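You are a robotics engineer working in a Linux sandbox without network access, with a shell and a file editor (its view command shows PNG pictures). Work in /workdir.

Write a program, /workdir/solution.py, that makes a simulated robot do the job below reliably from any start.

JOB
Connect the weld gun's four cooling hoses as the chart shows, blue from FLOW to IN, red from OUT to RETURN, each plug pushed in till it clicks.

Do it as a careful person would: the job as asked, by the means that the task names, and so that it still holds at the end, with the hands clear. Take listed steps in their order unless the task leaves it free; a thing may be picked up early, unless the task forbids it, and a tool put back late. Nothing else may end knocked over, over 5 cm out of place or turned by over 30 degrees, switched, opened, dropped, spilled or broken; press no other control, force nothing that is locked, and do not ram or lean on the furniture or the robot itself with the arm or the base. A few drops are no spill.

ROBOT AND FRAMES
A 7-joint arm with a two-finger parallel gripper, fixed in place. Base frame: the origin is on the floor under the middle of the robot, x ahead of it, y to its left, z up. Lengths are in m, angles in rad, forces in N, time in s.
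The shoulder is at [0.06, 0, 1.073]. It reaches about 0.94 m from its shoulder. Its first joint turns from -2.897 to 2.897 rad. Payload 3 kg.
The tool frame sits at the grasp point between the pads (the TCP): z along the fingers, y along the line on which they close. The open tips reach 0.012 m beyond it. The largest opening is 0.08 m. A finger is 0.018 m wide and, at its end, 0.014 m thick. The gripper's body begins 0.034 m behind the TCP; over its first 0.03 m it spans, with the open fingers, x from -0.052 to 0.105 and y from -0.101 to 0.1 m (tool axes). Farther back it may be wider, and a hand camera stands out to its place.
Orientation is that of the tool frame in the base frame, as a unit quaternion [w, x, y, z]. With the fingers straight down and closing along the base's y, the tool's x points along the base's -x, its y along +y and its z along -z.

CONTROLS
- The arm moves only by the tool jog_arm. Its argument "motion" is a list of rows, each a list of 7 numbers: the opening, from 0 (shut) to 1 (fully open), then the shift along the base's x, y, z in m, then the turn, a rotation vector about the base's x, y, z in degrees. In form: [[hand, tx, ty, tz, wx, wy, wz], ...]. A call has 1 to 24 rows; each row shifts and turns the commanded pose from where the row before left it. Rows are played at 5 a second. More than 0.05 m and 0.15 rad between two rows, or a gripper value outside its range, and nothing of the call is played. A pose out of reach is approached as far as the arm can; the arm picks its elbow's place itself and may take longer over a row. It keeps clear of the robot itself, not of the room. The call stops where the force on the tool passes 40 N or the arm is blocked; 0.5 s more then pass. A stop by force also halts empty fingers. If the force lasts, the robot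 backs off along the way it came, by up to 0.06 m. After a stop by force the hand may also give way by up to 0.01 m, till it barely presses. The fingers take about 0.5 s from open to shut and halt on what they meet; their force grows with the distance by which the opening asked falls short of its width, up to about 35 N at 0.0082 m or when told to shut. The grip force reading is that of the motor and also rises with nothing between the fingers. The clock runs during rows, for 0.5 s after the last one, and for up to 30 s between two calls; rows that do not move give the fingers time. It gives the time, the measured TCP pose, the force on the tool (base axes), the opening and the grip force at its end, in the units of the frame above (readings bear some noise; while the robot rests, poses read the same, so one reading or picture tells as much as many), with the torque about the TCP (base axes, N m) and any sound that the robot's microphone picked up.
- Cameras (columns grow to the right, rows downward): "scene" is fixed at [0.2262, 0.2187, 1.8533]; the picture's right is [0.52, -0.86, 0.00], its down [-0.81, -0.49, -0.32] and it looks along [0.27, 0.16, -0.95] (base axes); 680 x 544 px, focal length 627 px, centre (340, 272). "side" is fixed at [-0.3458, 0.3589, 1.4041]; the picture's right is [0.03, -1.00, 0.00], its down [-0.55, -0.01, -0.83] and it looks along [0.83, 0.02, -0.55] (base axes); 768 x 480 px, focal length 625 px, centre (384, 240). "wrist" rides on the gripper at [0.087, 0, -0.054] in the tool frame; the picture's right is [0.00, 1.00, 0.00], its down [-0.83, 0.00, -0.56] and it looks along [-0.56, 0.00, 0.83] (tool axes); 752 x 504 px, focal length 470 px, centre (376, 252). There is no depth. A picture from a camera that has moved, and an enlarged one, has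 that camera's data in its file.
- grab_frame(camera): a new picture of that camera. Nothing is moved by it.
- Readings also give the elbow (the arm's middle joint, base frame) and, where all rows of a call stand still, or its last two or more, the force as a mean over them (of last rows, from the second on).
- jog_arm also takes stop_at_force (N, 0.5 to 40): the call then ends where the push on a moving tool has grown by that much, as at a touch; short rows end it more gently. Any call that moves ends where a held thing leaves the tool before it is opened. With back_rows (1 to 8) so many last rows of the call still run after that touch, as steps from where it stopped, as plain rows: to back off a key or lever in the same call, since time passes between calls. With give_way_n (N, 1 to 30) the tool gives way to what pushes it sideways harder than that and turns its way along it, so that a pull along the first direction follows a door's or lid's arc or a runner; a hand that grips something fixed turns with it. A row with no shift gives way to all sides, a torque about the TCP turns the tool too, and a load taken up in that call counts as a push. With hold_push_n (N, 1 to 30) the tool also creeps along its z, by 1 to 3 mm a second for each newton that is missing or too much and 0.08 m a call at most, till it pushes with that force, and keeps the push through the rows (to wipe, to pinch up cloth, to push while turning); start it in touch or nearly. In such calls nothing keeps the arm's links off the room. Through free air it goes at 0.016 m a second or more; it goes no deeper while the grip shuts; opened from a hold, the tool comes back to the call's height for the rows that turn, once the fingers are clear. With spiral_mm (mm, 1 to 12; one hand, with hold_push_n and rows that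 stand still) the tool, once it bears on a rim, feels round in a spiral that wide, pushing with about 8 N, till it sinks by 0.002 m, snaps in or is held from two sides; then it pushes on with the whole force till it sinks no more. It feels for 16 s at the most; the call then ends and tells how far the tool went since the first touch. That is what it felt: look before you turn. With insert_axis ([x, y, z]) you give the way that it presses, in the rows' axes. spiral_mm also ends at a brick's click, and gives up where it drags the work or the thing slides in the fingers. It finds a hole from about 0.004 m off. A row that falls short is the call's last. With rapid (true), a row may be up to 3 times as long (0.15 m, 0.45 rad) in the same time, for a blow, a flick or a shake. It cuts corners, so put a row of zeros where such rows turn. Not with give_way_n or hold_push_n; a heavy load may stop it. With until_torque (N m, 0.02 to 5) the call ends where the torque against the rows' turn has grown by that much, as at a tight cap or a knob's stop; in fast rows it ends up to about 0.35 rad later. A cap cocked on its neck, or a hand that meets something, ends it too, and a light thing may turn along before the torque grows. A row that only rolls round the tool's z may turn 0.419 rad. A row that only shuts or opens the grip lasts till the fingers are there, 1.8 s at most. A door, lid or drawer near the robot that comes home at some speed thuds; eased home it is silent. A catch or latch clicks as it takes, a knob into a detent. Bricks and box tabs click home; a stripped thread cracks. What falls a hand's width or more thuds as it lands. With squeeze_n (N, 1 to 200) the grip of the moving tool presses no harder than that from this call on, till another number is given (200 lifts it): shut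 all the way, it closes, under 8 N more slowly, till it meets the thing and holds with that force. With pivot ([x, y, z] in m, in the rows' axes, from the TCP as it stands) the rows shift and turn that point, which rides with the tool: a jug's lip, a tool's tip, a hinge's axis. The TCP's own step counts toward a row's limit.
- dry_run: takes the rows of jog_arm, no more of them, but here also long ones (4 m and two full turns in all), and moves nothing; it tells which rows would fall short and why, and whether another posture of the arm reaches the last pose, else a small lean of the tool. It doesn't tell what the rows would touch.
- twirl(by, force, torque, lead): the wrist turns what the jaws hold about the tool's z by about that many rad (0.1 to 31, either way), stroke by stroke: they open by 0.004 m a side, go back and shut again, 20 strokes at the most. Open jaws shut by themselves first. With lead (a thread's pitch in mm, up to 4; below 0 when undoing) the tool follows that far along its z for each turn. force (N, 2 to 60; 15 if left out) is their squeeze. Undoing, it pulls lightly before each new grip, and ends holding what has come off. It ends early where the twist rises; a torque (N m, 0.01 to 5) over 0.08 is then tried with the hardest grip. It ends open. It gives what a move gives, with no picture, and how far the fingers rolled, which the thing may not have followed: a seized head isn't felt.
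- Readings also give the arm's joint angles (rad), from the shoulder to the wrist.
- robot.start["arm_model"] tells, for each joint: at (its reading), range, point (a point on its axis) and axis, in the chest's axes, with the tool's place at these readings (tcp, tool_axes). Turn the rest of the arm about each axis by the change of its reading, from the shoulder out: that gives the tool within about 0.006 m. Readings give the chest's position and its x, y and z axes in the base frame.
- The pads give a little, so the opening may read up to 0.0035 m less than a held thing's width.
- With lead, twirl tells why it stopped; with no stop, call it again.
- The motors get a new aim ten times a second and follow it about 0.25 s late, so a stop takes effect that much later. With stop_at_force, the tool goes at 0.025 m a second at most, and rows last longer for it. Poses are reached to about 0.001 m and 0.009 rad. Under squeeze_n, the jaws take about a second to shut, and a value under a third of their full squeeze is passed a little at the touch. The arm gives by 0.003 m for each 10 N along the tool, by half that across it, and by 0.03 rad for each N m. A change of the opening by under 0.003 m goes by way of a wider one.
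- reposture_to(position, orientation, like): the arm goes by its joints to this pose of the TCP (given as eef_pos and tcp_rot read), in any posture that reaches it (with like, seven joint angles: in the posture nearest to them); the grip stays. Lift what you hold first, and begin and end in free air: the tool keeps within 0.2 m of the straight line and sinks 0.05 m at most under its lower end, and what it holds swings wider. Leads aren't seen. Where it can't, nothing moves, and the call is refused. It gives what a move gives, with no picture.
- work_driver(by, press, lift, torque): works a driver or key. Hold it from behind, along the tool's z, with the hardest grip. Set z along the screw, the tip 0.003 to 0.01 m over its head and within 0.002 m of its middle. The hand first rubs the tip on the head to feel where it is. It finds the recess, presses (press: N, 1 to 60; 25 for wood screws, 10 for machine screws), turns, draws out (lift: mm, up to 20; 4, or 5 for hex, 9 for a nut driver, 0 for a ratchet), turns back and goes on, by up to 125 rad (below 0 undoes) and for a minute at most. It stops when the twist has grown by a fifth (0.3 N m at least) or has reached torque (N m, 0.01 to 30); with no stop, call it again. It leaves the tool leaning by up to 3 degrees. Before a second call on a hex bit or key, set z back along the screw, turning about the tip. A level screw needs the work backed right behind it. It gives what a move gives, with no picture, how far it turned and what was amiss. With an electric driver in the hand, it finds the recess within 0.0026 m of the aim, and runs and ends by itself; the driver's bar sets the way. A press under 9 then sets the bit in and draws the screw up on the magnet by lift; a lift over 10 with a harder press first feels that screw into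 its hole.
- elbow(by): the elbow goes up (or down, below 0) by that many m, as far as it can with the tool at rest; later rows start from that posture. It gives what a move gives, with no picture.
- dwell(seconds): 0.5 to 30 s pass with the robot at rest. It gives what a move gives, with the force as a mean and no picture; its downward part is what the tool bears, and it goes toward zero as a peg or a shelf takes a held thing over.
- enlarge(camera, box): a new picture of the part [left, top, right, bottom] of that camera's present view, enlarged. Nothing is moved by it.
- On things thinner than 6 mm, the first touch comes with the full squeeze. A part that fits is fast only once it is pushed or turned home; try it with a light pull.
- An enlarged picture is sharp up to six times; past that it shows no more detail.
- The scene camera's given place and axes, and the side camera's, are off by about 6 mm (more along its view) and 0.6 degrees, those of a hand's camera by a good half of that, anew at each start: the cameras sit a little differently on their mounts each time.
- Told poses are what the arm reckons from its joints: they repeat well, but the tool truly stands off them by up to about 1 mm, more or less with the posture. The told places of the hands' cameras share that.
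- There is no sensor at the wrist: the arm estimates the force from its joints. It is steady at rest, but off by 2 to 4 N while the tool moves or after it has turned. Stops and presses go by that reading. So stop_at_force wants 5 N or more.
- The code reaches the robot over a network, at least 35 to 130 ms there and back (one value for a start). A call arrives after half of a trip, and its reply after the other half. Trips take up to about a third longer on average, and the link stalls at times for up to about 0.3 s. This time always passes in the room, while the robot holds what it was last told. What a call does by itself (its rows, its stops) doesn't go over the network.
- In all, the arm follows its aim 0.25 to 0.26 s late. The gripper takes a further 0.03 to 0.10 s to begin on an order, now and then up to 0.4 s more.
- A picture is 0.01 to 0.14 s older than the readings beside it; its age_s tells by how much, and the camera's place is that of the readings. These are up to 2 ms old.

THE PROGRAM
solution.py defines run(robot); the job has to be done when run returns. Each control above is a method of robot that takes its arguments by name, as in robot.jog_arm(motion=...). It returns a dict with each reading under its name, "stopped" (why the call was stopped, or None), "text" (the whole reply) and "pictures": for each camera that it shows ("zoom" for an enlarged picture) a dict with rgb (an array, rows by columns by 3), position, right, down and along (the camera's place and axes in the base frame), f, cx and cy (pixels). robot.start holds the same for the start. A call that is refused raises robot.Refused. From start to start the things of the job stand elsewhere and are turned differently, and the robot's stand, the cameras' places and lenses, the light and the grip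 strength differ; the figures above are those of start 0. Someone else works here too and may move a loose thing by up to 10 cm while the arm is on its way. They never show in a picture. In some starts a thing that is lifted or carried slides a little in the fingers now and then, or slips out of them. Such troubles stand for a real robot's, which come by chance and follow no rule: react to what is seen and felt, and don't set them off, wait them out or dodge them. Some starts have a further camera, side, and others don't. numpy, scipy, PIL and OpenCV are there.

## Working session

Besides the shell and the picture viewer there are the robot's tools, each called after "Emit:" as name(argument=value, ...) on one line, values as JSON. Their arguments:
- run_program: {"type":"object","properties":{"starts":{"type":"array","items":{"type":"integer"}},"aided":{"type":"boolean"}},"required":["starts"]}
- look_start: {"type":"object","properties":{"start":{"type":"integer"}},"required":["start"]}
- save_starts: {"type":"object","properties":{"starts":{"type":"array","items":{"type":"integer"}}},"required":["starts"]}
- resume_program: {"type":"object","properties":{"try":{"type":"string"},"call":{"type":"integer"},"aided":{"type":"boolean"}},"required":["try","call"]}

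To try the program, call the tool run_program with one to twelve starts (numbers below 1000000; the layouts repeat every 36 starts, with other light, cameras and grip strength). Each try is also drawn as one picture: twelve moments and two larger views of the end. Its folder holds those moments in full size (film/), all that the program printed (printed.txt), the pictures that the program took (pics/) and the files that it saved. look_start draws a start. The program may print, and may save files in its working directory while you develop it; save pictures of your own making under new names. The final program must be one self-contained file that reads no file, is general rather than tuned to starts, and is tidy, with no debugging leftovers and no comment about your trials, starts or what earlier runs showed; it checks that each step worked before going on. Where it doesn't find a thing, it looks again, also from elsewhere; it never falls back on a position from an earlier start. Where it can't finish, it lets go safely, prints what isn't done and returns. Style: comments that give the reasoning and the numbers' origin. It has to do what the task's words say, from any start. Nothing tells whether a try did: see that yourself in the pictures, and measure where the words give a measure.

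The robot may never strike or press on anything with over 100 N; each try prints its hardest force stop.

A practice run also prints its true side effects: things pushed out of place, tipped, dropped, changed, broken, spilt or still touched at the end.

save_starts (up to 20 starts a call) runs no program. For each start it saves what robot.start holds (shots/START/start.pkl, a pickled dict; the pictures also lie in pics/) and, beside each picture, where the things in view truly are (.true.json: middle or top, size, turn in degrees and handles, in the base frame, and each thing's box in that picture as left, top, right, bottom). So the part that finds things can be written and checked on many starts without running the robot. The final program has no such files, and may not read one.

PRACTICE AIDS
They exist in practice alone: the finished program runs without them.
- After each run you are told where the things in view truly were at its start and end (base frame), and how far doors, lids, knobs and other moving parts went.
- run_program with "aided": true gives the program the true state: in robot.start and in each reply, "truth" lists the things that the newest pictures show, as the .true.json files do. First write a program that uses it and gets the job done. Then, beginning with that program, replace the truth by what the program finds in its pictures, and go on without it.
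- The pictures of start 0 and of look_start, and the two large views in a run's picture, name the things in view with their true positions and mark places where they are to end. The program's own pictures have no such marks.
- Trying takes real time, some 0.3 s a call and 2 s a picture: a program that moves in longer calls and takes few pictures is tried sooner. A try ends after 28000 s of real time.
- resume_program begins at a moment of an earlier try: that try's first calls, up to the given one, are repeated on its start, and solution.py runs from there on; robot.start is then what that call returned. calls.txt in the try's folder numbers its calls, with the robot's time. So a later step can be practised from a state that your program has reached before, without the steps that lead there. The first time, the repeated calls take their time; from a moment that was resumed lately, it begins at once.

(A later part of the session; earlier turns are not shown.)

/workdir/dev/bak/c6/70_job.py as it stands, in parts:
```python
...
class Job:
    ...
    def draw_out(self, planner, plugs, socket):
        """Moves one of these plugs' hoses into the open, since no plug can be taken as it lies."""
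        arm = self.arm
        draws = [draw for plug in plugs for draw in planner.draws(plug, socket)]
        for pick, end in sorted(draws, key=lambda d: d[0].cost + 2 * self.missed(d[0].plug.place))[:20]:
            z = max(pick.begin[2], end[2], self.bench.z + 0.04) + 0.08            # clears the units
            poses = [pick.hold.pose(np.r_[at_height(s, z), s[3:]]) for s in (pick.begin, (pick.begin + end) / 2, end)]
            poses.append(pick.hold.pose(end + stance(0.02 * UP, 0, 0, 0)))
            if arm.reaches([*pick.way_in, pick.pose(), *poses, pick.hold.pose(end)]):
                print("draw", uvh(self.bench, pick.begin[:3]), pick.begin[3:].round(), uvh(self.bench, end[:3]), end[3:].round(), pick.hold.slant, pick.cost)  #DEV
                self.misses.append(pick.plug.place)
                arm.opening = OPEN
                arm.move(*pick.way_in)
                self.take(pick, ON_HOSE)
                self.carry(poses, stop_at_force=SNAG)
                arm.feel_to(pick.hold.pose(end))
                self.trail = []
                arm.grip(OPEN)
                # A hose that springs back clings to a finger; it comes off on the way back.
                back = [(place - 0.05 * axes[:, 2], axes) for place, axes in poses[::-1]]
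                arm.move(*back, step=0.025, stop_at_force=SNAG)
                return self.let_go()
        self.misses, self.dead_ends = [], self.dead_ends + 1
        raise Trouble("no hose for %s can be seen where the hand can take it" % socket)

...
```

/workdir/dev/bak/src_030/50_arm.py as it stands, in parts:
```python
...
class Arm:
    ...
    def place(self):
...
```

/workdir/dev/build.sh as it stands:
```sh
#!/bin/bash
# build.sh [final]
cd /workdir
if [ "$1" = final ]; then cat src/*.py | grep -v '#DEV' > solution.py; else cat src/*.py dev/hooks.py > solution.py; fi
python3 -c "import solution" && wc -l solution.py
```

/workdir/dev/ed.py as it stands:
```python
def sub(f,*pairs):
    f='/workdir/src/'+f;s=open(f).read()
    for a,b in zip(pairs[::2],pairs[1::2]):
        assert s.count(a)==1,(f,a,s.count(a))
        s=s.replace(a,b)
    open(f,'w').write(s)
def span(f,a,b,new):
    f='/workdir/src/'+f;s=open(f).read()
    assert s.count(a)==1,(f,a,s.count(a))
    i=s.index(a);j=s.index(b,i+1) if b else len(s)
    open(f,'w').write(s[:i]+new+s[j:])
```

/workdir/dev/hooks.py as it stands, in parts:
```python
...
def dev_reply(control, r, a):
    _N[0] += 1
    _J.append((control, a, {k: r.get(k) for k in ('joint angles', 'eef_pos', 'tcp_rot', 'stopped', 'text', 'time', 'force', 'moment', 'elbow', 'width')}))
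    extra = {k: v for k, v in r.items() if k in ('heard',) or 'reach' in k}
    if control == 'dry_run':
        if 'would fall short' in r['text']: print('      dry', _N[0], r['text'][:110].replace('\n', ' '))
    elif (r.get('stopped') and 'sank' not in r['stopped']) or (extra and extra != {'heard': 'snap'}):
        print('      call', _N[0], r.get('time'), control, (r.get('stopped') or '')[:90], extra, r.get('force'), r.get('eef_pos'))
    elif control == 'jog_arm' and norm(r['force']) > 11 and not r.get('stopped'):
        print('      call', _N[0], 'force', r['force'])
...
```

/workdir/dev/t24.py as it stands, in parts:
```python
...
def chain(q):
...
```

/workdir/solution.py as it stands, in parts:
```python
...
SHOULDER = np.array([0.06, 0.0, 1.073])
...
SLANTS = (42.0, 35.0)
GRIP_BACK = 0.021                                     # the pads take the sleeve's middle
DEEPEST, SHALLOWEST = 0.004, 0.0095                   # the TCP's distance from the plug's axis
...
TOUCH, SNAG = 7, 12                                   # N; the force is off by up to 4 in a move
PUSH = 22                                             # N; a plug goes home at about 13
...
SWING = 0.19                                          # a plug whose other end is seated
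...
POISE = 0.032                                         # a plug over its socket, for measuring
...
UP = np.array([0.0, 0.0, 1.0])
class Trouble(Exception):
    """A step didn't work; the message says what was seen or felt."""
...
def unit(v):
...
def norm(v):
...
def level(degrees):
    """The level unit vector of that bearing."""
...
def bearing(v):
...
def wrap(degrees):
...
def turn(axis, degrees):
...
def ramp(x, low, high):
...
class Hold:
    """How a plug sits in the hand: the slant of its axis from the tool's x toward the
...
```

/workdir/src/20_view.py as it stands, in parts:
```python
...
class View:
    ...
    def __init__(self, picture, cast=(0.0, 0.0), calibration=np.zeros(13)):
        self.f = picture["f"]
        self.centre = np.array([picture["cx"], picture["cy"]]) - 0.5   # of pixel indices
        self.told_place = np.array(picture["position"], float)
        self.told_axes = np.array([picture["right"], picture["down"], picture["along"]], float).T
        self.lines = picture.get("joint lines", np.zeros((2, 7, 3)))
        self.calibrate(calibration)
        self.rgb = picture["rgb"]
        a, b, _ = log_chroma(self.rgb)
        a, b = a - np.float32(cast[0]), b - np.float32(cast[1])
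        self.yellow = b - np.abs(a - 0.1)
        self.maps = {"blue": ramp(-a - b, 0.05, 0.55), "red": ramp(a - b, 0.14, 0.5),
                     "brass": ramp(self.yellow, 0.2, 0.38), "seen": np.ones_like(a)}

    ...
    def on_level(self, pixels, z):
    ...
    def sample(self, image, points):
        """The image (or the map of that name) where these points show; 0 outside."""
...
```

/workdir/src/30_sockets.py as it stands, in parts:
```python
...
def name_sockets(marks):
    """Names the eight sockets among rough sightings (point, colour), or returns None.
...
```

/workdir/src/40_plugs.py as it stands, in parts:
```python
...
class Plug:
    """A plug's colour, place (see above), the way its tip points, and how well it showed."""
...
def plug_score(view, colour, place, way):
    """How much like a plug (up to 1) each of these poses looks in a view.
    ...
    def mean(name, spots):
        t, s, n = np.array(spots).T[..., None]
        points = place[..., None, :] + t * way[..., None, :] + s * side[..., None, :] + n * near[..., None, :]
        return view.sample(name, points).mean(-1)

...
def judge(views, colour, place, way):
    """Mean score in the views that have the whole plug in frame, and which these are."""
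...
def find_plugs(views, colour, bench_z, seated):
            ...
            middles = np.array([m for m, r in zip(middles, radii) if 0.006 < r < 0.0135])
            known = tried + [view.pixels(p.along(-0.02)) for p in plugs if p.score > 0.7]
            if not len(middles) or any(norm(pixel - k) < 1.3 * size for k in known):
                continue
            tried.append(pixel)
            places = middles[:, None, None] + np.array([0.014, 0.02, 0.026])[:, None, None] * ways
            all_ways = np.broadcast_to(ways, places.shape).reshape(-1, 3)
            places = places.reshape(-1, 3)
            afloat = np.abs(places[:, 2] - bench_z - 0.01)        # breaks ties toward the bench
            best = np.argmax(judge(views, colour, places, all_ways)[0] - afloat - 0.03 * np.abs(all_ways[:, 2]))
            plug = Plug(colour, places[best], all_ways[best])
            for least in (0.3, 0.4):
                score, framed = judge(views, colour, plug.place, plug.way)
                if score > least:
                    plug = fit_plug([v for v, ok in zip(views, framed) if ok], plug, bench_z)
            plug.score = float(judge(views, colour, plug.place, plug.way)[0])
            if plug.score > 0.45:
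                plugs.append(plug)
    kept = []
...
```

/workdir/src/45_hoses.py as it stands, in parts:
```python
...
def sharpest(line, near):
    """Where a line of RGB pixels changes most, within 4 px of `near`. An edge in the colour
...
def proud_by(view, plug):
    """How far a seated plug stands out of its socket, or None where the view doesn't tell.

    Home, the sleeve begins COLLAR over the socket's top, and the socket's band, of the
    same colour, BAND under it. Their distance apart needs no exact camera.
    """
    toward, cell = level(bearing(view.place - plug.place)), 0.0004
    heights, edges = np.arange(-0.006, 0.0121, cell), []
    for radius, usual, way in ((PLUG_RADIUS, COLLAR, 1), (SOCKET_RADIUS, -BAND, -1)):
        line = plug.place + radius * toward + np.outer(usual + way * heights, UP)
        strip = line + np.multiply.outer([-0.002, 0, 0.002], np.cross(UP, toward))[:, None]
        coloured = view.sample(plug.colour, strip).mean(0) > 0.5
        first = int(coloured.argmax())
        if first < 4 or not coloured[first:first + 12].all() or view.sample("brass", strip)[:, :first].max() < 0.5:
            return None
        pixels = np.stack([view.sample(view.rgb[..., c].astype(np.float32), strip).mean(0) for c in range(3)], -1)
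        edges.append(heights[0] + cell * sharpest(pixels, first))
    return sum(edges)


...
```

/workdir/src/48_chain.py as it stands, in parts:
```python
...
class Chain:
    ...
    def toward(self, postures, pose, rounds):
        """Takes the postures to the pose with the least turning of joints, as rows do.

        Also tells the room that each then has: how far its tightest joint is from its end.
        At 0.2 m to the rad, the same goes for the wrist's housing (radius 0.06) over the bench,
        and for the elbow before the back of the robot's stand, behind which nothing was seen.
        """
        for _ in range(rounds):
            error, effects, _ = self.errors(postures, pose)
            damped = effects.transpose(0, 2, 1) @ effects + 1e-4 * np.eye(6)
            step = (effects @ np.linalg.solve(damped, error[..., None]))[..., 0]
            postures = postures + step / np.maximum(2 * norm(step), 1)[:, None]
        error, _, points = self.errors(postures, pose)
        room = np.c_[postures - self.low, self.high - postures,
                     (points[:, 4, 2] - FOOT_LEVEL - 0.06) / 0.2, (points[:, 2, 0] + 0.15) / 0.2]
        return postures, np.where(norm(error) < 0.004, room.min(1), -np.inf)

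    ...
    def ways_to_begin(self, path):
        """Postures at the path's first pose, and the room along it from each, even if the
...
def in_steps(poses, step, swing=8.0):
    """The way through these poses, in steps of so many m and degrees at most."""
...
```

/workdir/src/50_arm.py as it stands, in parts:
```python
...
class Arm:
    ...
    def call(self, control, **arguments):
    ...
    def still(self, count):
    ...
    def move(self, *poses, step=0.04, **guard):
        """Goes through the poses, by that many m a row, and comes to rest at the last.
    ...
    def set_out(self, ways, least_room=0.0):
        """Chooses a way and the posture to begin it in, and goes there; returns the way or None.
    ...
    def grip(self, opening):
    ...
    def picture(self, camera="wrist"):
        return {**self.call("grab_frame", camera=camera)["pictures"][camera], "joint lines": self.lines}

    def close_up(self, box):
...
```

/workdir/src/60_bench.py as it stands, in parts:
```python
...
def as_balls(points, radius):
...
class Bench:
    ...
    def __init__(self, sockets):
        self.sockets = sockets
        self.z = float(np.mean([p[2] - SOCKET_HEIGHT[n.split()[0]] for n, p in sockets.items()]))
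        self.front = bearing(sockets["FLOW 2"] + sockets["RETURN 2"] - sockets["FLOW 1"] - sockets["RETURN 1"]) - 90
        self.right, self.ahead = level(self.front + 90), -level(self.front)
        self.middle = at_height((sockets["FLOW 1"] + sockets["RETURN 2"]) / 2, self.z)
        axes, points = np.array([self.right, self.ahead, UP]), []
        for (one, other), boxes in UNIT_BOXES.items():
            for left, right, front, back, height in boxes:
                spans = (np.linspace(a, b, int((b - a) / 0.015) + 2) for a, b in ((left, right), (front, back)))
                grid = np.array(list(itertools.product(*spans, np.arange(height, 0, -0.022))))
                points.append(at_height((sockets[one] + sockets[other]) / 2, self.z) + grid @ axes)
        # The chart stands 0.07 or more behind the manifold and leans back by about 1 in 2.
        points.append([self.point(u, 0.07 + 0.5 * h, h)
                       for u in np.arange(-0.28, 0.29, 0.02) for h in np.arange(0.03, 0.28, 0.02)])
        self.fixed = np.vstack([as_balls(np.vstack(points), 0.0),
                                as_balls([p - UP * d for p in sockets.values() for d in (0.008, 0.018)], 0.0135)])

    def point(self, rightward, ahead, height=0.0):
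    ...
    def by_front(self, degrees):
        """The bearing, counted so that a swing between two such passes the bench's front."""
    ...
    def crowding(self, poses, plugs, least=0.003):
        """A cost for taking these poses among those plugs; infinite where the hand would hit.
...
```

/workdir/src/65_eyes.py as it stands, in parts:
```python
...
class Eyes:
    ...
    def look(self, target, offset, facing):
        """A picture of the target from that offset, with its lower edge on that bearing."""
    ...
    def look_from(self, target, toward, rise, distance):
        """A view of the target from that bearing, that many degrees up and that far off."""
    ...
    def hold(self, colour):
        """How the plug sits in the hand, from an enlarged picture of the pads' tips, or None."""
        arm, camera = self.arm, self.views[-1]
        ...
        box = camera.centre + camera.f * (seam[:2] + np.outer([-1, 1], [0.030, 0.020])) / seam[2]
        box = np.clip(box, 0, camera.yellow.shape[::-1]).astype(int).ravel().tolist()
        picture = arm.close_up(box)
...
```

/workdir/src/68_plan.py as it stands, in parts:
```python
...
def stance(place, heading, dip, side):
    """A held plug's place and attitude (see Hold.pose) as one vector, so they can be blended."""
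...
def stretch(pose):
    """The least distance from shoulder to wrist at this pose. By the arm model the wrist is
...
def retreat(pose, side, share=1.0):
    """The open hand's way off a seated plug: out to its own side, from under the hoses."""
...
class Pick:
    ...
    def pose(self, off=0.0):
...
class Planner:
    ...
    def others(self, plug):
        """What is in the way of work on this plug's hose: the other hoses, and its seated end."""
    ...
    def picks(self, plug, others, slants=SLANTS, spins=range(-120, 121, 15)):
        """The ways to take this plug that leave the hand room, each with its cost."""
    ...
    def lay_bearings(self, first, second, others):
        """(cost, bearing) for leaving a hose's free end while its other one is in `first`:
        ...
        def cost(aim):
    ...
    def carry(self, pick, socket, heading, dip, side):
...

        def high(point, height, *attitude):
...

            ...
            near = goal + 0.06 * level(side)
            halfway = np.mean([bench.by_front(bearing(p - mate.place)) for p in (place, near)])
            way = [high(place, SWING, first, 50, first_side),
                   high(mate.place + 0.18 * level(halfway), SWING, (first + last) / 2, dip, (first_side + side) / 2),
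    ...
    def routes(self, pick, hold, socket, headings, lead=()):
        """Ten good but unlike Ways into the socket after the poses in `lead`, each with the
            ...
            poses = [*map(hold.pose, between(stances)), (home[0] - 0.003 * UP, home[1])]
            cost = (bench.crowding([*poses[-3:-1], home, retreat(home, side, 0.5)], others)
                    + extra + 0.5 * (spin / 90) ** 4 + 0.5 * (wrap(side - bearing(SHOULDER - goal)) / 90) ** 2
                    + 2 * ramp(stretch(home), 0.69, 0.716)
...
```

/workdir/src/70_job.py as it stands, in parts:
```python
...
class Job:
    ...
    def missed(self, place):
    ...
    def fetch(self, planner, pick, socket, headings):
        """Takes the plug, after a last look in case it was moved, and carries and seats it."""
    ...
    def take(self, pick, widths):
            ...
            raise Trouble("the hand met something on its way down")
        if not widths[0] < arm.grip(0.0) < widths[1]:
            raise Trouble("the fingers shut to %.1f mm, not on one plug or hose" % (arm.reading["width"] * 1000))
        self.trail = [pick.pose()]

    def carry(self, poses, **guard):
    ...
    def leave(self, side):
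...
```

```bash
cd /workdir && python3 dev/seg.py runs/057_start7208 'trying' | grep -v '  room'; python3 dev/seg.py runs/057_start7206 'draw' | grep -v '  room'
```

```text
== ('red', 'gun OUT', 'RETURN 2') 236.1
  look 6 call 128
     2 red [ -44 -104    9] head 23 dip -5 sc 0.84 end [-281 -201   51]
     3 blue [ 391 -138    9] head -6 dip -3 sc 0.90 mate 4
     4 blue [  12 -113    9] head 175 dip -4 sc 0.88 mate 3
     5 blue [-127 -124   11] head 18 dip -7 sc 0.50 end [-254 -210   55]
   picks []
  look 7 call 135
     2 red [-418 -199    8] head -178 dip -1 sc 0.92 mate 3
     3 red [ -44 -104    9] head 24 dip -3 sc 0.89 mate 2
     4 blue [-493 -243    7] head -156 dip 2 sc 0.92 mate 6
     5 blue [  12 -114    9] head 175 dip -5 sc 0.90 mate 7
     6 blue [-127 -124   11] head 18 dip -6 sc 0.76 mate 4
     7 blue [ 391 -138    8] head -6 dip -2 sc 0.74 mate 5
   picks [(2, 42.0, 0, 5.12)]
      set out 0 [ 1.1 -0.3 -0.   2.4  0.8  1.   1.4] off 0.03 room 0.05
   refit [0.4 0.  0.3] 0.3 1.0
      call 141 274.1 jog_arm stopped in row 11: the force on the tool changed by as much as was asked; the commanded po {} [-0.7, -0.9, 2.3] [0.181, 0.4604, 0.7607]
trying again: the hand met something on its way down
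== ('red', 'gun OUT', 'RETURN 2') 292.7
  look 8 call 151
     3 blue [  12 -113    9] head 174 dip -2 sc 0.90 mate 4
     4 blue [ 391 -138    9] head -6 dip -2 sc 0.89 mate 3
   picks []
  look 9 call 158
     2 red [-418 -200    9] head -178 dip 0 sc 0.92 mate 3
     3 red [ -44 -104    9] head 24 dip -3 sc 0.88 mate 2
     4 blue [-492 -243    8] head -155 dip 1 sc 0.91 mate 6
     5 blue [  12 -114   10] head 175 dip -4 sc 0.86 mate 7
     6 blue [-127 -124   11] head 18 dip -5 sc 0.77 mate 4
     7 blue [ 391 -138    8] head -5 dip -0 sc 0.74 mate 5
   picks []
      set out 1 [ 0.8 -0.2 -0.2  2.2 -0.   1.2 -2. ] off 0.01 room 0.29
draw [ -59 -114    4] [-27.   0. -27.] [ -83 -190   20] 0.0 0.44
trying again: the fingers shut to 12.8 mm, not on one plug or hose
== ('red', 'RETURN 1', 'transformer OUT') 121.1
  look 3 call 76
     0 red transformer OUT mate 2
     1 red [ -17 -159    9] head -12 dip -4 sc 0.91 mate 3
     2 red [-96 -89   9] head -134 dip 20 sc 0.90 mate 0
     3 red [-393 -100    8] head 169 dip -1 sc 0.78 mate 1
     4 blue [-100 -196    9] head 1 dip -3 sc 0.91 mate 6
     5 blue [  98 -102    9] head 175 dip -4 sc 0.77 end [ 443 -127    8]
     6 blue [-480 -223    7] head -177 dip 3 sc 0.61 mate 4
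   picks []
  look 4 call 83
     0 red transformer OUT mate 1
     1 red [-96 -89   8] head -134 dip 22 sc 0.94 mate 0
     2 red [ -17 -159    9] head -12 dip -5 sc 0.90 mate 3
     3 red [-393 -100    7] head 169 dip -0 sc 0.66 mate 2
     4 blue [-100 -196    9] head 2 dip -3 sc 0.89 mate 6
     5 blue [  98 -102    9] head 175 dip -4 sc 0.85 mate 7
     6 blue [-480 -223    7] head -177 dip 3 sc 0.61 mate 4
     7 blue [ 478 -130    7] head -4 dip 4 sc 0.48 mate 5
   picks []
      set out 0 [ 0.8  0.3  0.1  1.6 -0.   1.3 -0.4] off 0.05 room 0.75
draw [-64 -23 133] [-102.   32. -102.] [-115 -125  171] 31.506833152462846 2.2
```

```bash
cd /workdir && dev/build.sh final && awk 'length>108 && !/#DEV/ {print FILENAME":"FNR": "length": "$0}' src/*.py; python3 - <<'E'
import ast,re,collections
s=open('/workdir/solution.py').read()
t=ast.parse(s)
loads=collections.Counter()
for n in ast.walk(t):
    if isinstance(n,ast.Name) and isinstance(n.ctx,ast.Load): loads[n.id]+=1
    if isinstance(n,ast.Attribute) and isinstance(n.ctx,ast.Load): loads[n.attr]+=1
for n in ast.walk(t):
    if isinstance(n,(ast.FunctionDef,ast.ClassDef)) and not loads[n.name] and n.name not in('__init__','run'): print('unused def',n.name)
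    if isinstance(n,ast.Attribute) and isinstance(n.ctx,ast.Store) and not loads[n.attr]: print('unused attr',n.attr)
    if isinstance(n,(ast.Import,ast.ImportFrom)):
        for a in n.names:
            if not loads[a.asname or a.name]: print('unused import',a.name)
    if isinstance(n,(ast.FunctionDef,ast.Module)):
        L={m.id for m in ast.walk(n) if isinstance(m,ast.Name) and isinstance(m.ctx,ast.Load)}
        S={m.id for m in ast.walk(n) if isinstance(m,ast.Name) and isinstance(m.ctx,ast.Store)}
        A={a.arg for a in n.args.args} if isinstance(n,ast.FunctionDef) else set()
        u=(S|A)-L-{'_','self'}
        if u: print(getattr(n,'name','module'),u)
E
grep -n -i 'start\b\|trial\|earlier\|debug\|dev_' solution.py
```

```text
1606 solution.py
src/30_sockets.py:28: 111:             weight = 1 - ramp(view.sample(view.yellow, bore + disc), 0.4 * weakest[i, j], 0.85 * weakest[i, j])
src/40_plugs.py:24: 110:         points = place[..., None, :] + t * way[..., None, :] + s * side[..., None, :] + n * near[..., None, :]
src/40_plugs.py:37: 109:     framed = np.array([v.sample("seen", place) * v.sample("seen", place - way * 0.04) > 0.99 for v in views])
src/40_plugs.py:52: 111:         low, high = np.clip([ends.min(0) - reach, ends.max(0) + reach], 0, view.yellow.shape[::-1]).astype(int)
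src/40_plugs.py:116: 112:             best = np.argmax(judge(views, colour, places, all_ways)[0] - afloat - 0.03 * np.abs(all_ways[:, 2]))
src/45_hoses.py:11: 110:     bends = np.array([(0.0, 0.0)] + [size * level(a)[:2] for size in (0.15, 0.36) for a in range(0, 360, 45)])
src/45_hoses.py:82: 115:         if first < 4 or not coloured[first:first + 12].all() or view.sample("brass", strip)[:, :first].max() < 0.5:
src/45_hoses.py:84: 114:         pixels = np.stack([view.sample(view.rgb[..., c].astype(np.float32), strip).mean(0) for c in range(3)], -1)
src/45_hoses.py:115: 114:     _, left, right = max((rise[column + off - reach] - rise[column + reach], column + off - reach, column + reach)
src/50_arm.py:152: 111:         return {**self.call("enlarge", camera="wrist", box=box)["pictures"]["zoom"], "joint lines": self.lines}
src/60_bench.py:57: 116:         self.front = bearing(sockets["FLOW 2"] + sockets["RETURN 2"] - sockets["FLOW 1"] - sockets["RETURN 1"]) - 90
src/60_bench.py:63: 112:                 spans = (np.linspace(a, b, int((b - a) / 0.015) + 2) for a, b in ((left, right), (front, back)))
src/60_bench.py:70: 114:                                 as_balls([p - UP * d for p in sockets.values() for d in (0.008, 0.018)], 0.0135)])
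src/65_eyes.py:28: 116:         return self.view(self.look(target, distance * turn(level(toward - 90), rise) @ level(toward), toward + 180))
src/65_eyes.py:55: 115:                 marks = [(view.on_level(pixel, z), colour) for view, found in sightings for pixel, colour in found]
src/65_eyes.py:67: 112:             for rightward, swing, rise, distance in ((-0.1, 55, 58, 0.3), (0.1, 55, 58, 0.3), (0, 70, 40, 0.36),
src/65_eyes.py:111: 116:         shares = [v.sample(plug.colour, sleeve).mean() for v in self.views if v.sample("seen", sleeve).min() > 0.99]
src/65_eyes.py:116: 113:         views = [self.look_from(bench.point(0, 0, 0.07), bench.front + swing, 42, 0.4) for swing in (-40, 0, 40)]
src/65_eyes.py:129: 115:         if plug_score(view, found.colour, found.place, found.way) < 0.25 or norm(found.place - plug.place) > 0.007:
src/68_plan.py:27: 111:     from_side = Hold(SLANTS[0], DEEPEST).pose(stance(bench.sockets["transformer IN"], 0, 90, bench.front - 70))
src/68_plan.py:105: 112:                 total += min(bench.crowding([Hold(SLANTS[0]).pose(stance(place, way, 45, way))], others), 5) / 3
src/68_plan.py:108: 112:         return [(cost(aim), aim) for aim in bench.front + np.sign(toward - bench.front) * np.arange(20, 61, 10)]
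src/68_plan.py:130: 117:                    high(mate.place + 0.18 * level(halfway), SWING, (first + last) / 2, dip, (first_side + side) / 2),
src/68_plan.py:157: 110:                     + extra + 0.5 * (spin / 90) ** 4 + 0.5 * (wrap(side - bearing(SHOULDER - goal)) / 90) ** 2
src/68_plan.py:193: 112:             room = bench.crowding([(place + stray * bench.ahead, axes) for stray in (-0.012, 0, 0.012)], others)
src/68_plan.py:223: 110:                 for pick in self.picks(Plug(plug.colour, point + GRIP_BACK * way, way), others, slants, (0,)):
src/68_plan.py:232: 113:                         poses = [(root + unit(p - root) * min(norm(p - root), leash), axes) for p, axes in poses]
src/70_job.py:78: 109:                     if self.arm.set_out(planner.routes(pick, pick.hold, socket, headings, lead), least_room):
src/70_job.py:111: 113:             raise Trouble("the fingers shut to %.1f mm, not on one plug or hose" % (arm.reading["width"] * 1000))
src/70_job.py:124: 114:                 self.arm.move(found[-1].pose(stance(goal + (POISE + 0.015) * UP, 0, 90, side + swing)), step=0.01)
src/70_job.py:160: 116:         reply = self.arm.call("jog_arm", motion=self.arm.still(4), hold_push_n=PUSH, insert_axis=[0, 0, -1], **feel)
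src/70_job.py:214: 117:         arm.move(*[(place - 0.05 * axes[:, 2], axes) for place, axes in poses[::-1]], step=0.025, stop_at_force=SNAG)
src/70_job.py:254: 109:     left += ["the plug in %s may not be quite home" % name for name, home in job.pressed.items() if not home]
624:    def __init__(self, start):
625:        model, chest = start["arm_model"], np.array(start["chest axes"], float)
627:        *self.points, self.tcp = np.array([*model["point"], model["tcp"]]) @ chest + start["chest position"]
712:        self.robot, self.reading, self.chain = robot, robot.start, Chain(robot.start)
713:        self.opening = min(robot.start["width"], FULL_OPENING)
943:    def heading(self, start, end):
944:        return self.by_front(bearing(self.sockets[end] - self.sockets[start]))
1005:            if camera in self.arm.robot.start["pictures"]:
1095:        earlier = [v for v in self.views if plug_score(v, plug.colour, plug.place, plug.way) > 0.5]
1096:        found = fit_plug([view] + earlier, plug, bench.z)
```

```bash
cd /workdir && cp solution.py dev/bak/pre_wrap.py && python3 - <<'E'
exec(open('/workdir/dev/ed.py').read())
sub('30_sockets.py','''            weight = 1 - ramp(view.sample(view.yellow, bore + disc), 0.4 * weakest[i, j], 0.85 * weakest[i, j])
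''','''            weight = 1 - ramp(view.sample(view.yellow, bore + disc) / weakest[i, j], 0.4, 0.85)
''')
sub('40_plugs.py','''        t, s, n = np.array(spots).T[..., None]
        points = place[..., None, :] + t * way[..., None, :] + s * side[..., None, :] + n * near[..., None, :]
''','''        """A map's mean over spots given as (along the plug, to its side, toward the camera)."""
        points = place[..., None, :] + np.array(spots) @ np.stack([way, side, near], -2)
''','''    framed = np.array([v.sample("seen", place) * v.sample("seen", place - way * 0.04) > 0.99 for v in views])
''','''    root = place - way * 0.04
    framed = np.array([v.sample("seen", place) * v.sample("seen", root) > 0.99 for v in views])
''','''        low, high = np.clip([ends.min(0) - reach, ends.max(0) + reach], 0, view.yellow.shape[::-1]).astype(int)
''','''        low, high = np.clip([ends.min(0) - reach, ends.max(0) + reach], 0, view.size).astype(int)
''','''            afloat = np.abs(places[:, 2] - bench_z - 0.01)        # breaks ties toward the bench
            best = np.argmax(judge(views, colour, places, all_ways)[0] - afloat - 0.03 * np.abs(all_ways[:, 2]))
''','''            # Ties go to a plug that lies flat on the bench.
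            afloat = np.abs(places[:, 2] - bench_z - 0.01) + 0.03 * np.abs(all_ways[:, 2])
            best = np.argmax(judge(views, colour, places, all_ways)[0] - afloat)
''')
sub('20_view.py','''        self.rgb = picture["rgb"]
''','''        self.rgb, self.size = picture["rgb"], picture["rgb"].shape[1::-1]
''')
sub('45_hoses.py','''    bends = np.array([(0.0, 0.0)] + [size * level(a)[:2] for size in (0.15, 0.36) for a in range(0, 360, 45)])
''','''    bends = np.array([(0.0, 0.0)] + [rad * level(a)[:2] for rad in (0.15, 0.36) for a in range(0, 360, 45)])
''','''        first = int(coloured.argmax())
        if first < 4 or not coloured[first:first + 12].all() or view.sample("brass", strip)[:, :first].max() < 0.5:
            return None
        pixels = np.stack([view.sample(view.rgb[..., c].astype(np.float32), strip).mean(0) for c in range(3)], -1)
        edges.append(heights[0] + cell * sharpest(pixels, first))
''','''        first, brass = int(coloured.argmax()), view.sample("brass", strip)
        if first < 4 or not coloured[first:first + 12].all() or brass[:, :first].max() < 0.5:
            return None
        channels = [view.sample(view.rgb[..., c].astype(np.float32), strip).mean(0) for c in range(3)]
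        edges.append(heights[0] + cell * sharpest(np.stack(channels, -1), first))
''','''    _, left, right = max((rise[column + off - reach] - rise[column + reach], column + off - reach, column + reach)
                         for reach in range(int(0.8 * half), int(1.15 * half)) for off in range(-16, 17))
''','''    pairs = [(column + off - reach, column + reach)
             for reach in range(int(0.8 * half), int(1.15 * half)) for off in range(-16, 17)]
    _, left, right = max((rise[left] - rise[right], left, right) for left, right in pairs)
''')
sub('48_chain.py','''and for the elbow before the back of the robot's stand, behind which nothing was seen.''','''and for the elbow before the back of the robot's stand, behind which no camera looks.''')
sub('50_arm.py','''        return {**self.call("enlarge", camera="wrist", box=box)["pictures"]["zoom"], "joint lines": self.lines}
''','''        reply = self.call("enlarge", camera="wrist", box=box)
        return {**reply["pictures"]["zoom"], "joint lines": self.lines}
''','''        return {**self.call("grab_frame", camera=camera)["pictures"][camera], "joint lines": self.lines}
''','''        reply = self.call("grab_frame", camera=camera)
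        return {**reply["pictures"][camera], "joint lines": self.lines}
''')
sub('60_bench.py','''        self.front = bearing(sockets["FLOW 2"] + sockets["RETURN 2"] - sockets["FLOW 1"] - sockets["RETURN 1"]) - 90
''','''        self.front = bearing(sum(sockets[n + " 2"] - sockets[n + " 1"] for n in ("FLOW", "RETURN"))) - 90
''','''                spans = (np.linspace(a, b, int((b - a) / 0.015) + 2) for a, b in ((left, right), (front, back)))
''','''                spans = (np.linspace(a, b, int((b - a) / 0.015) + 2)
                         for a, b in ((left, right), (front, back)))
''','''        self.fixed = np.vstack([as_balls(np.vstack(points), 0.0),
                                as_balls([p - UP * d for p in sockets.values() for d in (0.008, 0.018)], 0.0135)])
''','''        necks = [p - UP * down for p in sockets.values() for down in (0.008, 0.018)]
        self.fixed = np.vstack([as_balls(np.vstack(points), 0.0), as_balls(necks, 0.0135)])
''')
sub('65_eyes.py','''        return self.view(self.look(target, distance * turn(level(toward - 90), rise) @ level(toward), toward + 180))
''','''        offset = distance * turn(level(toward - 90), rise) @ level(toward)
        return self.view(self.look(target, offset, toward + 180))
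''','''                marks = [(view.on_level(pixel, z), colour) for view, found in sightings for pixel, colour in found]
                rough = name_sockets(marks)
''','''                rough = name_sockets([(view.on_level(pixel, z), colour)
                                      for view, marks in sightings for pixel, colour in marks])
''','''            for rightward, swing, rise, distance in ((-0.1, 55, 58, 0.3), (0.1, 55, 58, 0.3), (0, 70, 40, 0.36),
                                                     (0, 0, 48, 0.3), (0, -40, 50, 0.3)):
''','''            for rightward, swing, rise, distance in ((-0.1, 55, 58, 0.3), (0.1, 55, 58, 0.3),
                                                     (0, 70, 40, 0.36), (0, 0, 48, 0.3), (0, -40, 50, 0.3)):
''','''        shares = [v.sample(plug.colour, sleeve).mean() for v in self.views if v.sample("seen", sleeve).min() > 0.99]
''','''        shares = [v.sample(plug.colour, sleeve).mean()
                  for v in self.views if v.sample("seen", sleeve).min() > 0.99]
''','''        views = [self.look_from(bench.point(0, 0, 0.07), bench.front + swing, 42, 0.4) for swing in (-40, 0, 40)]
''','''        target = bench.point(0, 0, 0.07)
        views = [self.look_from(target, bench.front + swing, 42, 0.4) for swing in (-40, 0, 40)]
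''','''        if plug_score(view, found.colour, found.place, found.way) < 0.25 or norm(found.place - plug.place) > 0.007:
''','''        shows = plug_score(view, found.colour, found.place, found.way) > 0.25
        if not shows or norm(found.place - plug.place) > 0.007:
''','camera.yellow.shape[::-1]','camera.size')
sub('68_plan.py','''    from_side = Hold(SLANTS[0], DEEPEST).pose(stance(bench.sockets["transformer IN"], 0, 90, bench.front - 70))
    if stretch(from_side) < 0.695:
''','''    from_side = stance(bench.sockets["transformer IN"], 0, 90, bench.front - 70)
    if stretch(Hold(SLANTS[0], DEEPEST).pose(from_side)) < 0.695:
''','''                total += min(bench.crowding([Hold(SLANTS[0]).pose(stance(place, way, 45, way))], others), 5) / 3
''','''                pose = Hold(SLANTS[0]).pose(stance(place, way, 45, way))
                total += min(bench.crowding([pose], others), 5) / 3
''','''        return [(cost(aim), aim) for aim in bench.front + np.sign(toward - bench.front) * np.arange(20, 61, 10)]
''','''        aims = bench.front + np.sign(toward - bench.front) * np.arange(20, 61, 10)
        return [(cost(aim), aim) for aim in aims]
''','''            halfway = np.mean([bench.by_front(bearing(p - mate.place)) for p in (place, near)])
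''','''            bearings = [bench.by_front(bearing(p - mate.place)) for p in (place, near)]
            halfway = mate.place + 0.18 * level(np.mean(bearings))
''','''high(mate.place + 0.18 * level(halfway), SWING,''','''high(halfway, SWING,''',
'''                    + extra + 0.5 * (spin / 90) ** 4 + 0.5 * (wrap(side - bearing(SHOULDER - goal)) / 90) ** 2
''','''                    + 0.5 * (spin / 90) ** 4 + 0.5 * (wrap(side - bearing(SHOULDER - goal)) / 90) ** 2
''','''home, retreat(home, side, 0.5)], others)
''','''home, retreat(home, side, 0.5)], others) + extra
''','''            room = bench.crowding([(place + stray * bench.ahead, axes) for stray in (-0.012, 0, 0.012)], others)
            distance = norm(spot.place - plug.place)
''','''            poses = [(place + stray * bench.ahead, axes) for stray in (-0.012, 0, 0.012)]
            room, distance = bench.crowding(poses, others), norm(spot.place - plug.place)
''','''                for pick in self.picks(Plug(plug.colour, point + GRIP_BACK * way, way), others, slants, (0,)):
''','''                piece = Plug(plug.colour, point + GRIP_BACK * way, way)   # taken as a plug would be
                for pick in self.picks(piece, others, slants, (0,)):
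''','''                        poses = [(root + unit(p - root) * min(norm(p - root), leash), axes) for p, axes in poses]
''','''                        poses = [(root + unit(p - root) * min(norm(p - root), leash), axes)
                                 for p, axes in poses]
''')
sub('70_job.py','''                    if self.arm.set_out(planner.routes(pick, pick.hold, socket, headings, lead), least_room):
''','''                    routes = planner.routes(pick, pick.hold, socket, headings, lead)
                    if self.arm.set_out(routes, least_room):
''','''        if not widths[0] < arm.grip(0.0) < widths[1]:
            raise Trouble("the fingers shut to %.1f mm, not on one plug or hose" % (arm.reading["width"] * 1000))
''','''        width = arm.grip(0.0)
        if not widths[0] < width < widths[1]:
            raise Trouble("the fingers shut to %.1f mm, not on one plug or hose" % (width * 1000))
''','''                self.arm.move(found[-1].pose(stance(goal + (POISE + 0.015) * UP, 0, 90, side + swing)), step=0.01)
''','''                swung = stance(goal + (POISE + 0.015) * UP, 0, 90, side + swing)
                self.arm.move(found[-1].pose(swung), step=0.01)
''','''        reply = self.arm.call("jog_arm", motion=self.arm.still(4), hold_push_n=PUSH, insert_axis=[0, 0, -1], **feel)
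''','''        reply = self.arm.call("jog_arm", motion=self.arm.still(4), hold_push_n=PUSH,
                              insert_axis=[0, 0, -1], **feel)
''','''        arm.move(*[(place - 0.05 * axes[:, 2], axes) for place, axes in poses[::-1]], step=0.025, stop_at_force=SNAG)
''','''        back = [(place - 0.05 * axes[:, 2], axes) for place, axes in poses[::-1]]
        arm.move(*back, step=0.025, stop_at_force=SNAG)
''','''    left += ["the plug in %s may not be quite home" % name for name, home in job.pressed.items() if not home]
''','''    left += ["the plug in %s may not be home" % name for name, home in job.pressed.items() if not home]
''')
E
dev/build.sh final && awk 'length>108' solution.py | wc -l; sed -n '/^class Job/,$p' solution.py
```

```text
1626 solution.py
0
class Job:
    def __init__(self, robot):
        self.arm = Arm(robot)
        self.eyes = Eyes(self.arm)
        self.bench = None
        self.clicked = set()              # sockets whose plug was heard to click home
        self.pressed = {}                 # sockets whose plug stood out: was it pushed home again?
        self.misses = []                  # places where a grip came to nothing
        self.dead_ends = 0                # looks in a row that showed nothing to take
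        self.trail = []                   # poses that the thing in the hand has come along

    def work(self):
        """Seats plug after plug, each from a fresh look, so a step that fails is planned anew."""
        self.bench = self.eyes.survey()
        order = order_of_work(self.bench)
        for _ in range(40):               # eight plugs, and room for moved and dropped ones
            try:
                socket = next((name for name in order if name not in self.clicked), None)
                if socket is not None:
                    self.connect(socket)
                elif self.inspect():
                    return
            except SETBACKS as trouble:
                print("trying again:", trouble)
                self.let_go()
                if self.dead_ends > 3:
                    raise
        raise Trouble("too many steps failed")

    def look_round(self, rightward):
        """Looks at that part of the bench, checks the seated plugs and returns a Planner."""
        self.eyes.look_round(self.bench, rightward)
        seated = [Plug(colour, self.bench.sockets[name], -UP, name)
                  for name, colour in COLOUR.items() if name in self.clicked]
        gone = {plug.socket for plug in seated if self.eyes.is_gone(plug)}
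        if gone:
            self.clicked -= gone
            raise Trouble("no plug shows any more in " + ", ".join(sorted(gone)))
        return Planner(self.bench, self.eyes.plugs(self.bench, seated))

    def missed(self, place):
        return sum(norm(place - miss) < 0.02 for miss in self.misses)

    def connect(self, socket):
        """Seats in the socket the free end of the partner's hose, or an end of a loose one."""
        bench, colour, partner = self.bench, COLOUR[socket], PARTNER[socket]
        anchored = partner in self.clicked
        inward = bench.heading(partner, socket)
        if not anchored:
            inward = bench.by_front(bench.waiting_side(socket, partner) + 180)
        # A free end lies between its two sockets. Of loose plugs, one that already points the
        # way the hose is to come in needn't be turned about; the outer ones have most room.
        middle = ((bench.sockets[socket] + bench.sockets[partner]) / 2 - bench.middle) @ bench.right
        first = middle if anchored else 0.2 * np.sign(inward - bench.front)
        first *= (1.0, 1.6, 0.4)[self.dead_ends % 3]      # after a dead end, look from elsewhere
        least_room = -0.1 * (len(self.misses) + self.dead_ends)   # at need, the arm finds a way itself
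        self.eyes.views = []
        for rightward, limit in ((first, 4.0 if anchored else 1.5), (-first, 7.0)):
            planner = self.look_round(rightward)
            ends = [p for p in planner.plugs if p.colour == colour and not p.socket
                    and (p.mate and p.mate.socket) == (partner if anchored else None)]
            picks = [pick for p in ends for pick in planner.picks(p, planner.others(p))]
            for pick in picks:
                pick.cost += 1.5 * self.missed(pick.plug.place)
            # Where a finger would land on another hose, it is better to draw this one out first.
            picks = [pick for pick in picks if pick.cost < (5.0 if anchored else 3.5) + 2 * self.dead_ends]
            for pick in picks:
                pick.cost += 2 * (not anchored and planner.turns_about(pick.begin[3], inward))
            for pick in sorted((p for p in picks if p.cost < limit), key=lambda p: p.cost)[:10]:
                lead = [*pick.way_in, pick.hold.pose(pick.lifted)]
                if (self.arm.chain.ways_to_begin(in_steps(lead, 0.04))[1] > 0).any():
                    headings = [(0.0, inward)] if anchored else [
                        (cost, aim + 180) for cost, aim in planner.lay_bearings(socket, partner,
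                                                                                planner.others(pick.plug))]
                    routes = planner.routes(pick, pick.hold, socket, headings, lead)
                    if self.arm.set_out(routes, least_room):
                        return self.fetch(planner, pick, socket, headings)
        hoses = [p for p in planner.plugs if p.socket == partner] if anchored else ends
        return self.draw_out(planner, hoses, socket)

    def fetch(self, planner, pick, socket, headings):
        """Takes the plug, after a last look in case it was moved, and carries and seats it."""
        arm, plug = self.arm, pick.plug
        self.misses.append(plug.place)                    # till it is seated
        arm.opening = OPEN
        arm.move(pick.pose(HOVER))
        if not self.eyes.second_look(self.bench, plug):
            raise Trouble("the plug is no longer where it was seen")
        pick = Pick(self.bench, plug, pick.hold.slant, pick.spin)
        self.take(pick, ON_PLUG)
        self.carry([pick.hold.pose(pick.lifted)], stop_at_force=SNAG)
        hold = self.eyes.hold(plug.colour)
        if hold is None:
            raise Trouble("no plug shows squarely between the pads")
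        way = arm.choose(planner.routes(pick, hold, socket, headings))
        if way is None:
            raise Trouble("the plug sits in the hand so that it can't be seated")
        self.carry(way.poses[:-1])
        self.seat(plug.colour, hold, socket, way.detail, planner.others(plug))
        self.misses, self.dead_ends = [], 0

    def take(self, pick, widths):
        arm = self.arm
        arm.move(pick.pose(0.03), step=0.015)
        if arm.feel_to(pick.pose()) > 0.004:
            raise Trouble("the hand met something on its way down")
        width = arm.grip(0.0)
        if not widths[0] < width < widths[1]:
            raise Trouble("the fingers shut to %.1f mm, not on one plug or hose" % (width * 1000))
        self.trail = [pick.pose()]

    def carry(self, poses, **guard):
        self.trail += poses
        self.arm.move(*poses, step=0.025, **guard)

    def remeasure(self, colour, hold, goal, side):
        """How the plug sits now, over its socket; it may have slid in the pads on the way.
        A changed reading is taken again before another background, till two agree."""
        found = [hold]
        for swing in (0, 4, -4, 8):
            if swing:
                swung = stance(goal + (POISE + 0.015) * UP, 0, 90, side + swing)
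                self.arm.move(found[-1].pose(swung), step=0.01)
            hold = self.eyes.hold(colour)
            if hold is not None:
                if any(norm(hold.place - other.place) < 0.002 for other in found):
                    return hold
                found.append(hold)
        raise Trouble("no plug shows squarely between the pads")

    def seat(self, colour, hold, socket, side, others):
        """Stands the held plug over the socket, pushes it in till it clicks and leaves it."""
        arm, goal = self.arm, self.bench.sockets[socket]

        def upright(height):
            return hold.pose(stance(goal + height * UP, 0, 90, side))

        for _ in range(3):
            arm.settle(upright(POISE))
            hold = self.remeasure(colour, hold, goal, side)
            if self.bench.crowding([upright(0.0)], others, least=0.0005) == np.inf:
                raise Trouble("the plug has slid so that the hand has no room at " + socket)
            arm.settle(upright(NIPPLE + 0.004))
            heard = self.push(spiral_mm=5)
            if arm.place[2] < upright(NIPPLE / 2)[0][2]:
                heard += self.push()      # a plug that went in askew sticks 1 or 2 mm short at first
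            if "snap" in heard.rpartition("pop")[2]:      # it clicked in, and not out again
                self.clicked.add(socket)
                return self.leave(side)
            if arm.reading["width"] < ON_PLUG[0]:
                raise Trouble("the plug left the fingers at " + socket)
            arm.move((arm.place + (NIPPLE + 0.004) * UP, arm.axes), step=0.005)
        raise Trouble("the plug didn't click into " + socket)

    def push(self, **feel):
        """Pushes the held plug down; returns what was heard."""
        reply = self.arm.call("jog_arm", motion=self.arm.still(4), hold_push_n=PUSH,
                              insert_axis=[0, 0, -1], **feel)
        return str(reply.get("heard"))

    def leave(self, side):
        arm, self.trail = self.arm, []
        arm.grip(OPEN)
        place, axes = retreat((arm.place, arm.axes), side)
        inward = 0.04 * level(bearing(SHOULDER - place))                  # or the arm may be stretched
        with contextlib.suppress(OutOfReach):
            arm.move((place, axes), step=0.02)
        arm.move((at_height(arm.place + inward, self.bench.z + TRAVEL), axes), step=0.03)

    def inspect(self):
        """A tug at a hose can draw a plug out a little without a sound. Pushes such a one home
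        again, once for each socket; tells whether there was none left to push."""
        arm, self.eyes.views = self.arm, []
        planner = self.look_round(0.0)
        for plug in self.eyes.proud(self.bench, [p for p in planner.plugs if p.socket]):
            if plug.socket in self.pressed:
                continue
            self.pressed[plug.socket] = False
            way = arm.set_out(planner.ways_to_seated(plug))
            if way is not None:
                arm.opening = OPEN
                arm.move(*way.poses[1:3], step=0.025)
                if arm.feel_to(way.poses[-1]) < 0.004 and ON_PLUG[0] < arm.grip(0.0) < ON_PLUG[1]:
                    self.push()
                    self.pressed[plug.socket] = True
                self.leave(way.detail)
            return False
        return True

    def draw_out(self, planner, plugs, socket):
        """Moves one of these plugs' hoses into the open, since no plug can be taken as it lies."""
        arm = self.arm
        ways = [Way(pick.cost + 2 * self.missed(pick.plug.place), [*pick.way_in, *poses], pick)
                for plug in plugs for pick, poses in planner.draws(plug, socket)]
        way = arm.set_out(sorted(ways, key=lambda way: way.cost)[:20])
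        if way is None:
            self.misses, self.dead_ends = [], self.dead_ends + 1
            raise Trouble("no hose for %s can be seen where the hand can take it" % socket)
        pick = way.detail
        *poses, end = way.poses[len(pick.way_in):]
        self.misses.append(pick.plug.place)
        arm.opening = OPEN
        arm.move(pick.pose(HOVER))
        self.take(pick, ON_HOSE)
        self.carry(poses, stop_at_force=SNAG)
        arm.feel_to(end)
        self.trail = []
        arm.grip(OPEN)
        # A hose that springs back clings to a finger; it comes off on the way back.
        back = [(place - 0.05 * axes[:, 2], axes) for place, axes in poses[::-1]]
        arm.move(*back, step=0.025, stop_at_force=SNAG)
        self.let_go()

    def let_go(self):
        """Takes what the hand still holds back to where it lay, opens and goes up clear."""
        arm, trail = self.arm, self.trail
        self.trail = []
        if trail and arm.reading["width"] > ON_HOSE[0]:
            with contextlib.suppress(Trouble):
                arm.move(*trail[max(arm.nearest(trail) - 1, 1):0:-1], step=0.025, stop_at_force=SNAG)
            arm.edge_to(trail[1][0])
            arm.edge_to(trail[0][0] + 0.003 * UP)
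        arm.grip(max(OPEN, arm.opening))
        with contextlib.suppress(Trouble):
            if arm.place[2] < self.bench.z + SWING:
                arm.feel_to((arm.place - 0.06 * arm.axes[:, 2] + 0.02 * UP, arm.axes))
            self.rise_free()

    def rise_free(self):
        """Goes up by feel. A hose that is felt to hang on the fingers is shaken off, with
        them wide open and pointing down."""
        arm = self.arm
        for _ in range(3):
            arm.feel_to((at_height(arm.place, max(arm.place[2], self.bench.z + TRAVEL + 0.05)), arm.axes))
            if not arm.reading["stopped"]:
                return
            arm.opening = FULL_OPENING
            place = arm.place + 0.05 * level(bearing(arm.reading["force"]))
            axes = turn(np.cross(arm.axes[:, 2], -UP) + 1e-9, angle(arm.axes[:, 2], -UP)) @ arm.axes
            arm.move(*[(place, turn(UP, twist) @ axes) for twist in (0, 80, -80, 0)])


def run(robot):
    job = Job(robot)
    try:
        job.work()
    except SETBACKS as trouble:
        print("giving up:", trouble)
    left = ["%s hose %s - %s" % hose for hose in CHART if not job.clicked.issuperset(hose[1:])]
    left += ["the plug in %s may not be home" % name for name, home in job.pressed.items() if not home]
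    print("not done: " + "; ".join(left) if left else "all four hoses are connected")
```

```bash
cd /workdir && python3 - <<'E'
exec(open('/workdir/dev/ed.py').read())
span('70_job.py','                if (self.arm.chain.ways_to_begin(','        hoses = [p for p in planner.plugs','''                if not (self.arm.chain.ways_to_begin(in_steps(lead, 0.04))[1] > 0).any():
                    continue              # no posture reaches this grip
                headings = [(0.0, inward)]
                if not anchored:
                    lays = planner.lay_bearings(socket, partner, planner.others(pick.plug))
                    headings = [(cost, aim + 180) for cost, aim in lays]
                if self.arm.set_out(planner.routes(pick, pick.hold, socket, headings, lead), least_room):
                    return self.fetch(planner, pick, socket, headings)
''')
sub('70_job.py','''class Job:
''','''class Job:
    """Does the steps, checks each, and keeps account of what is done."""

''','''    def missed(self, place):
''','''    def missed(self, place):
        """How often a grip there has come to nothing."""
''','''    def take(self, pick, widths):
''','''    def take(self, pick, widths):
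        """Goes down by feel and grips; the opening must then read between these widths."""
''','''    def carry(self, poses, **guard):
''','''    def carry(self, poses, **guard):
        """Moves what is held, and keeps the way in mind for laying it back."""
''','''    def leave(self, side):
''','''    def leave(self, side):
        """Lets go of a seated plug and goes up clear of the hoses."""
''')
E
sed -i "s/elif control == 'jog_arm' and norm(r\['force'\]) > 11 and not r.get('stopped'):/elif control == 'jog_arm' and norm(r['force']) > 11 and not r.get('stopped') and 'hold_push_n' not in a:/" dev/hooks.py; dev/build.sh
```

```text
1695 solution.py
```

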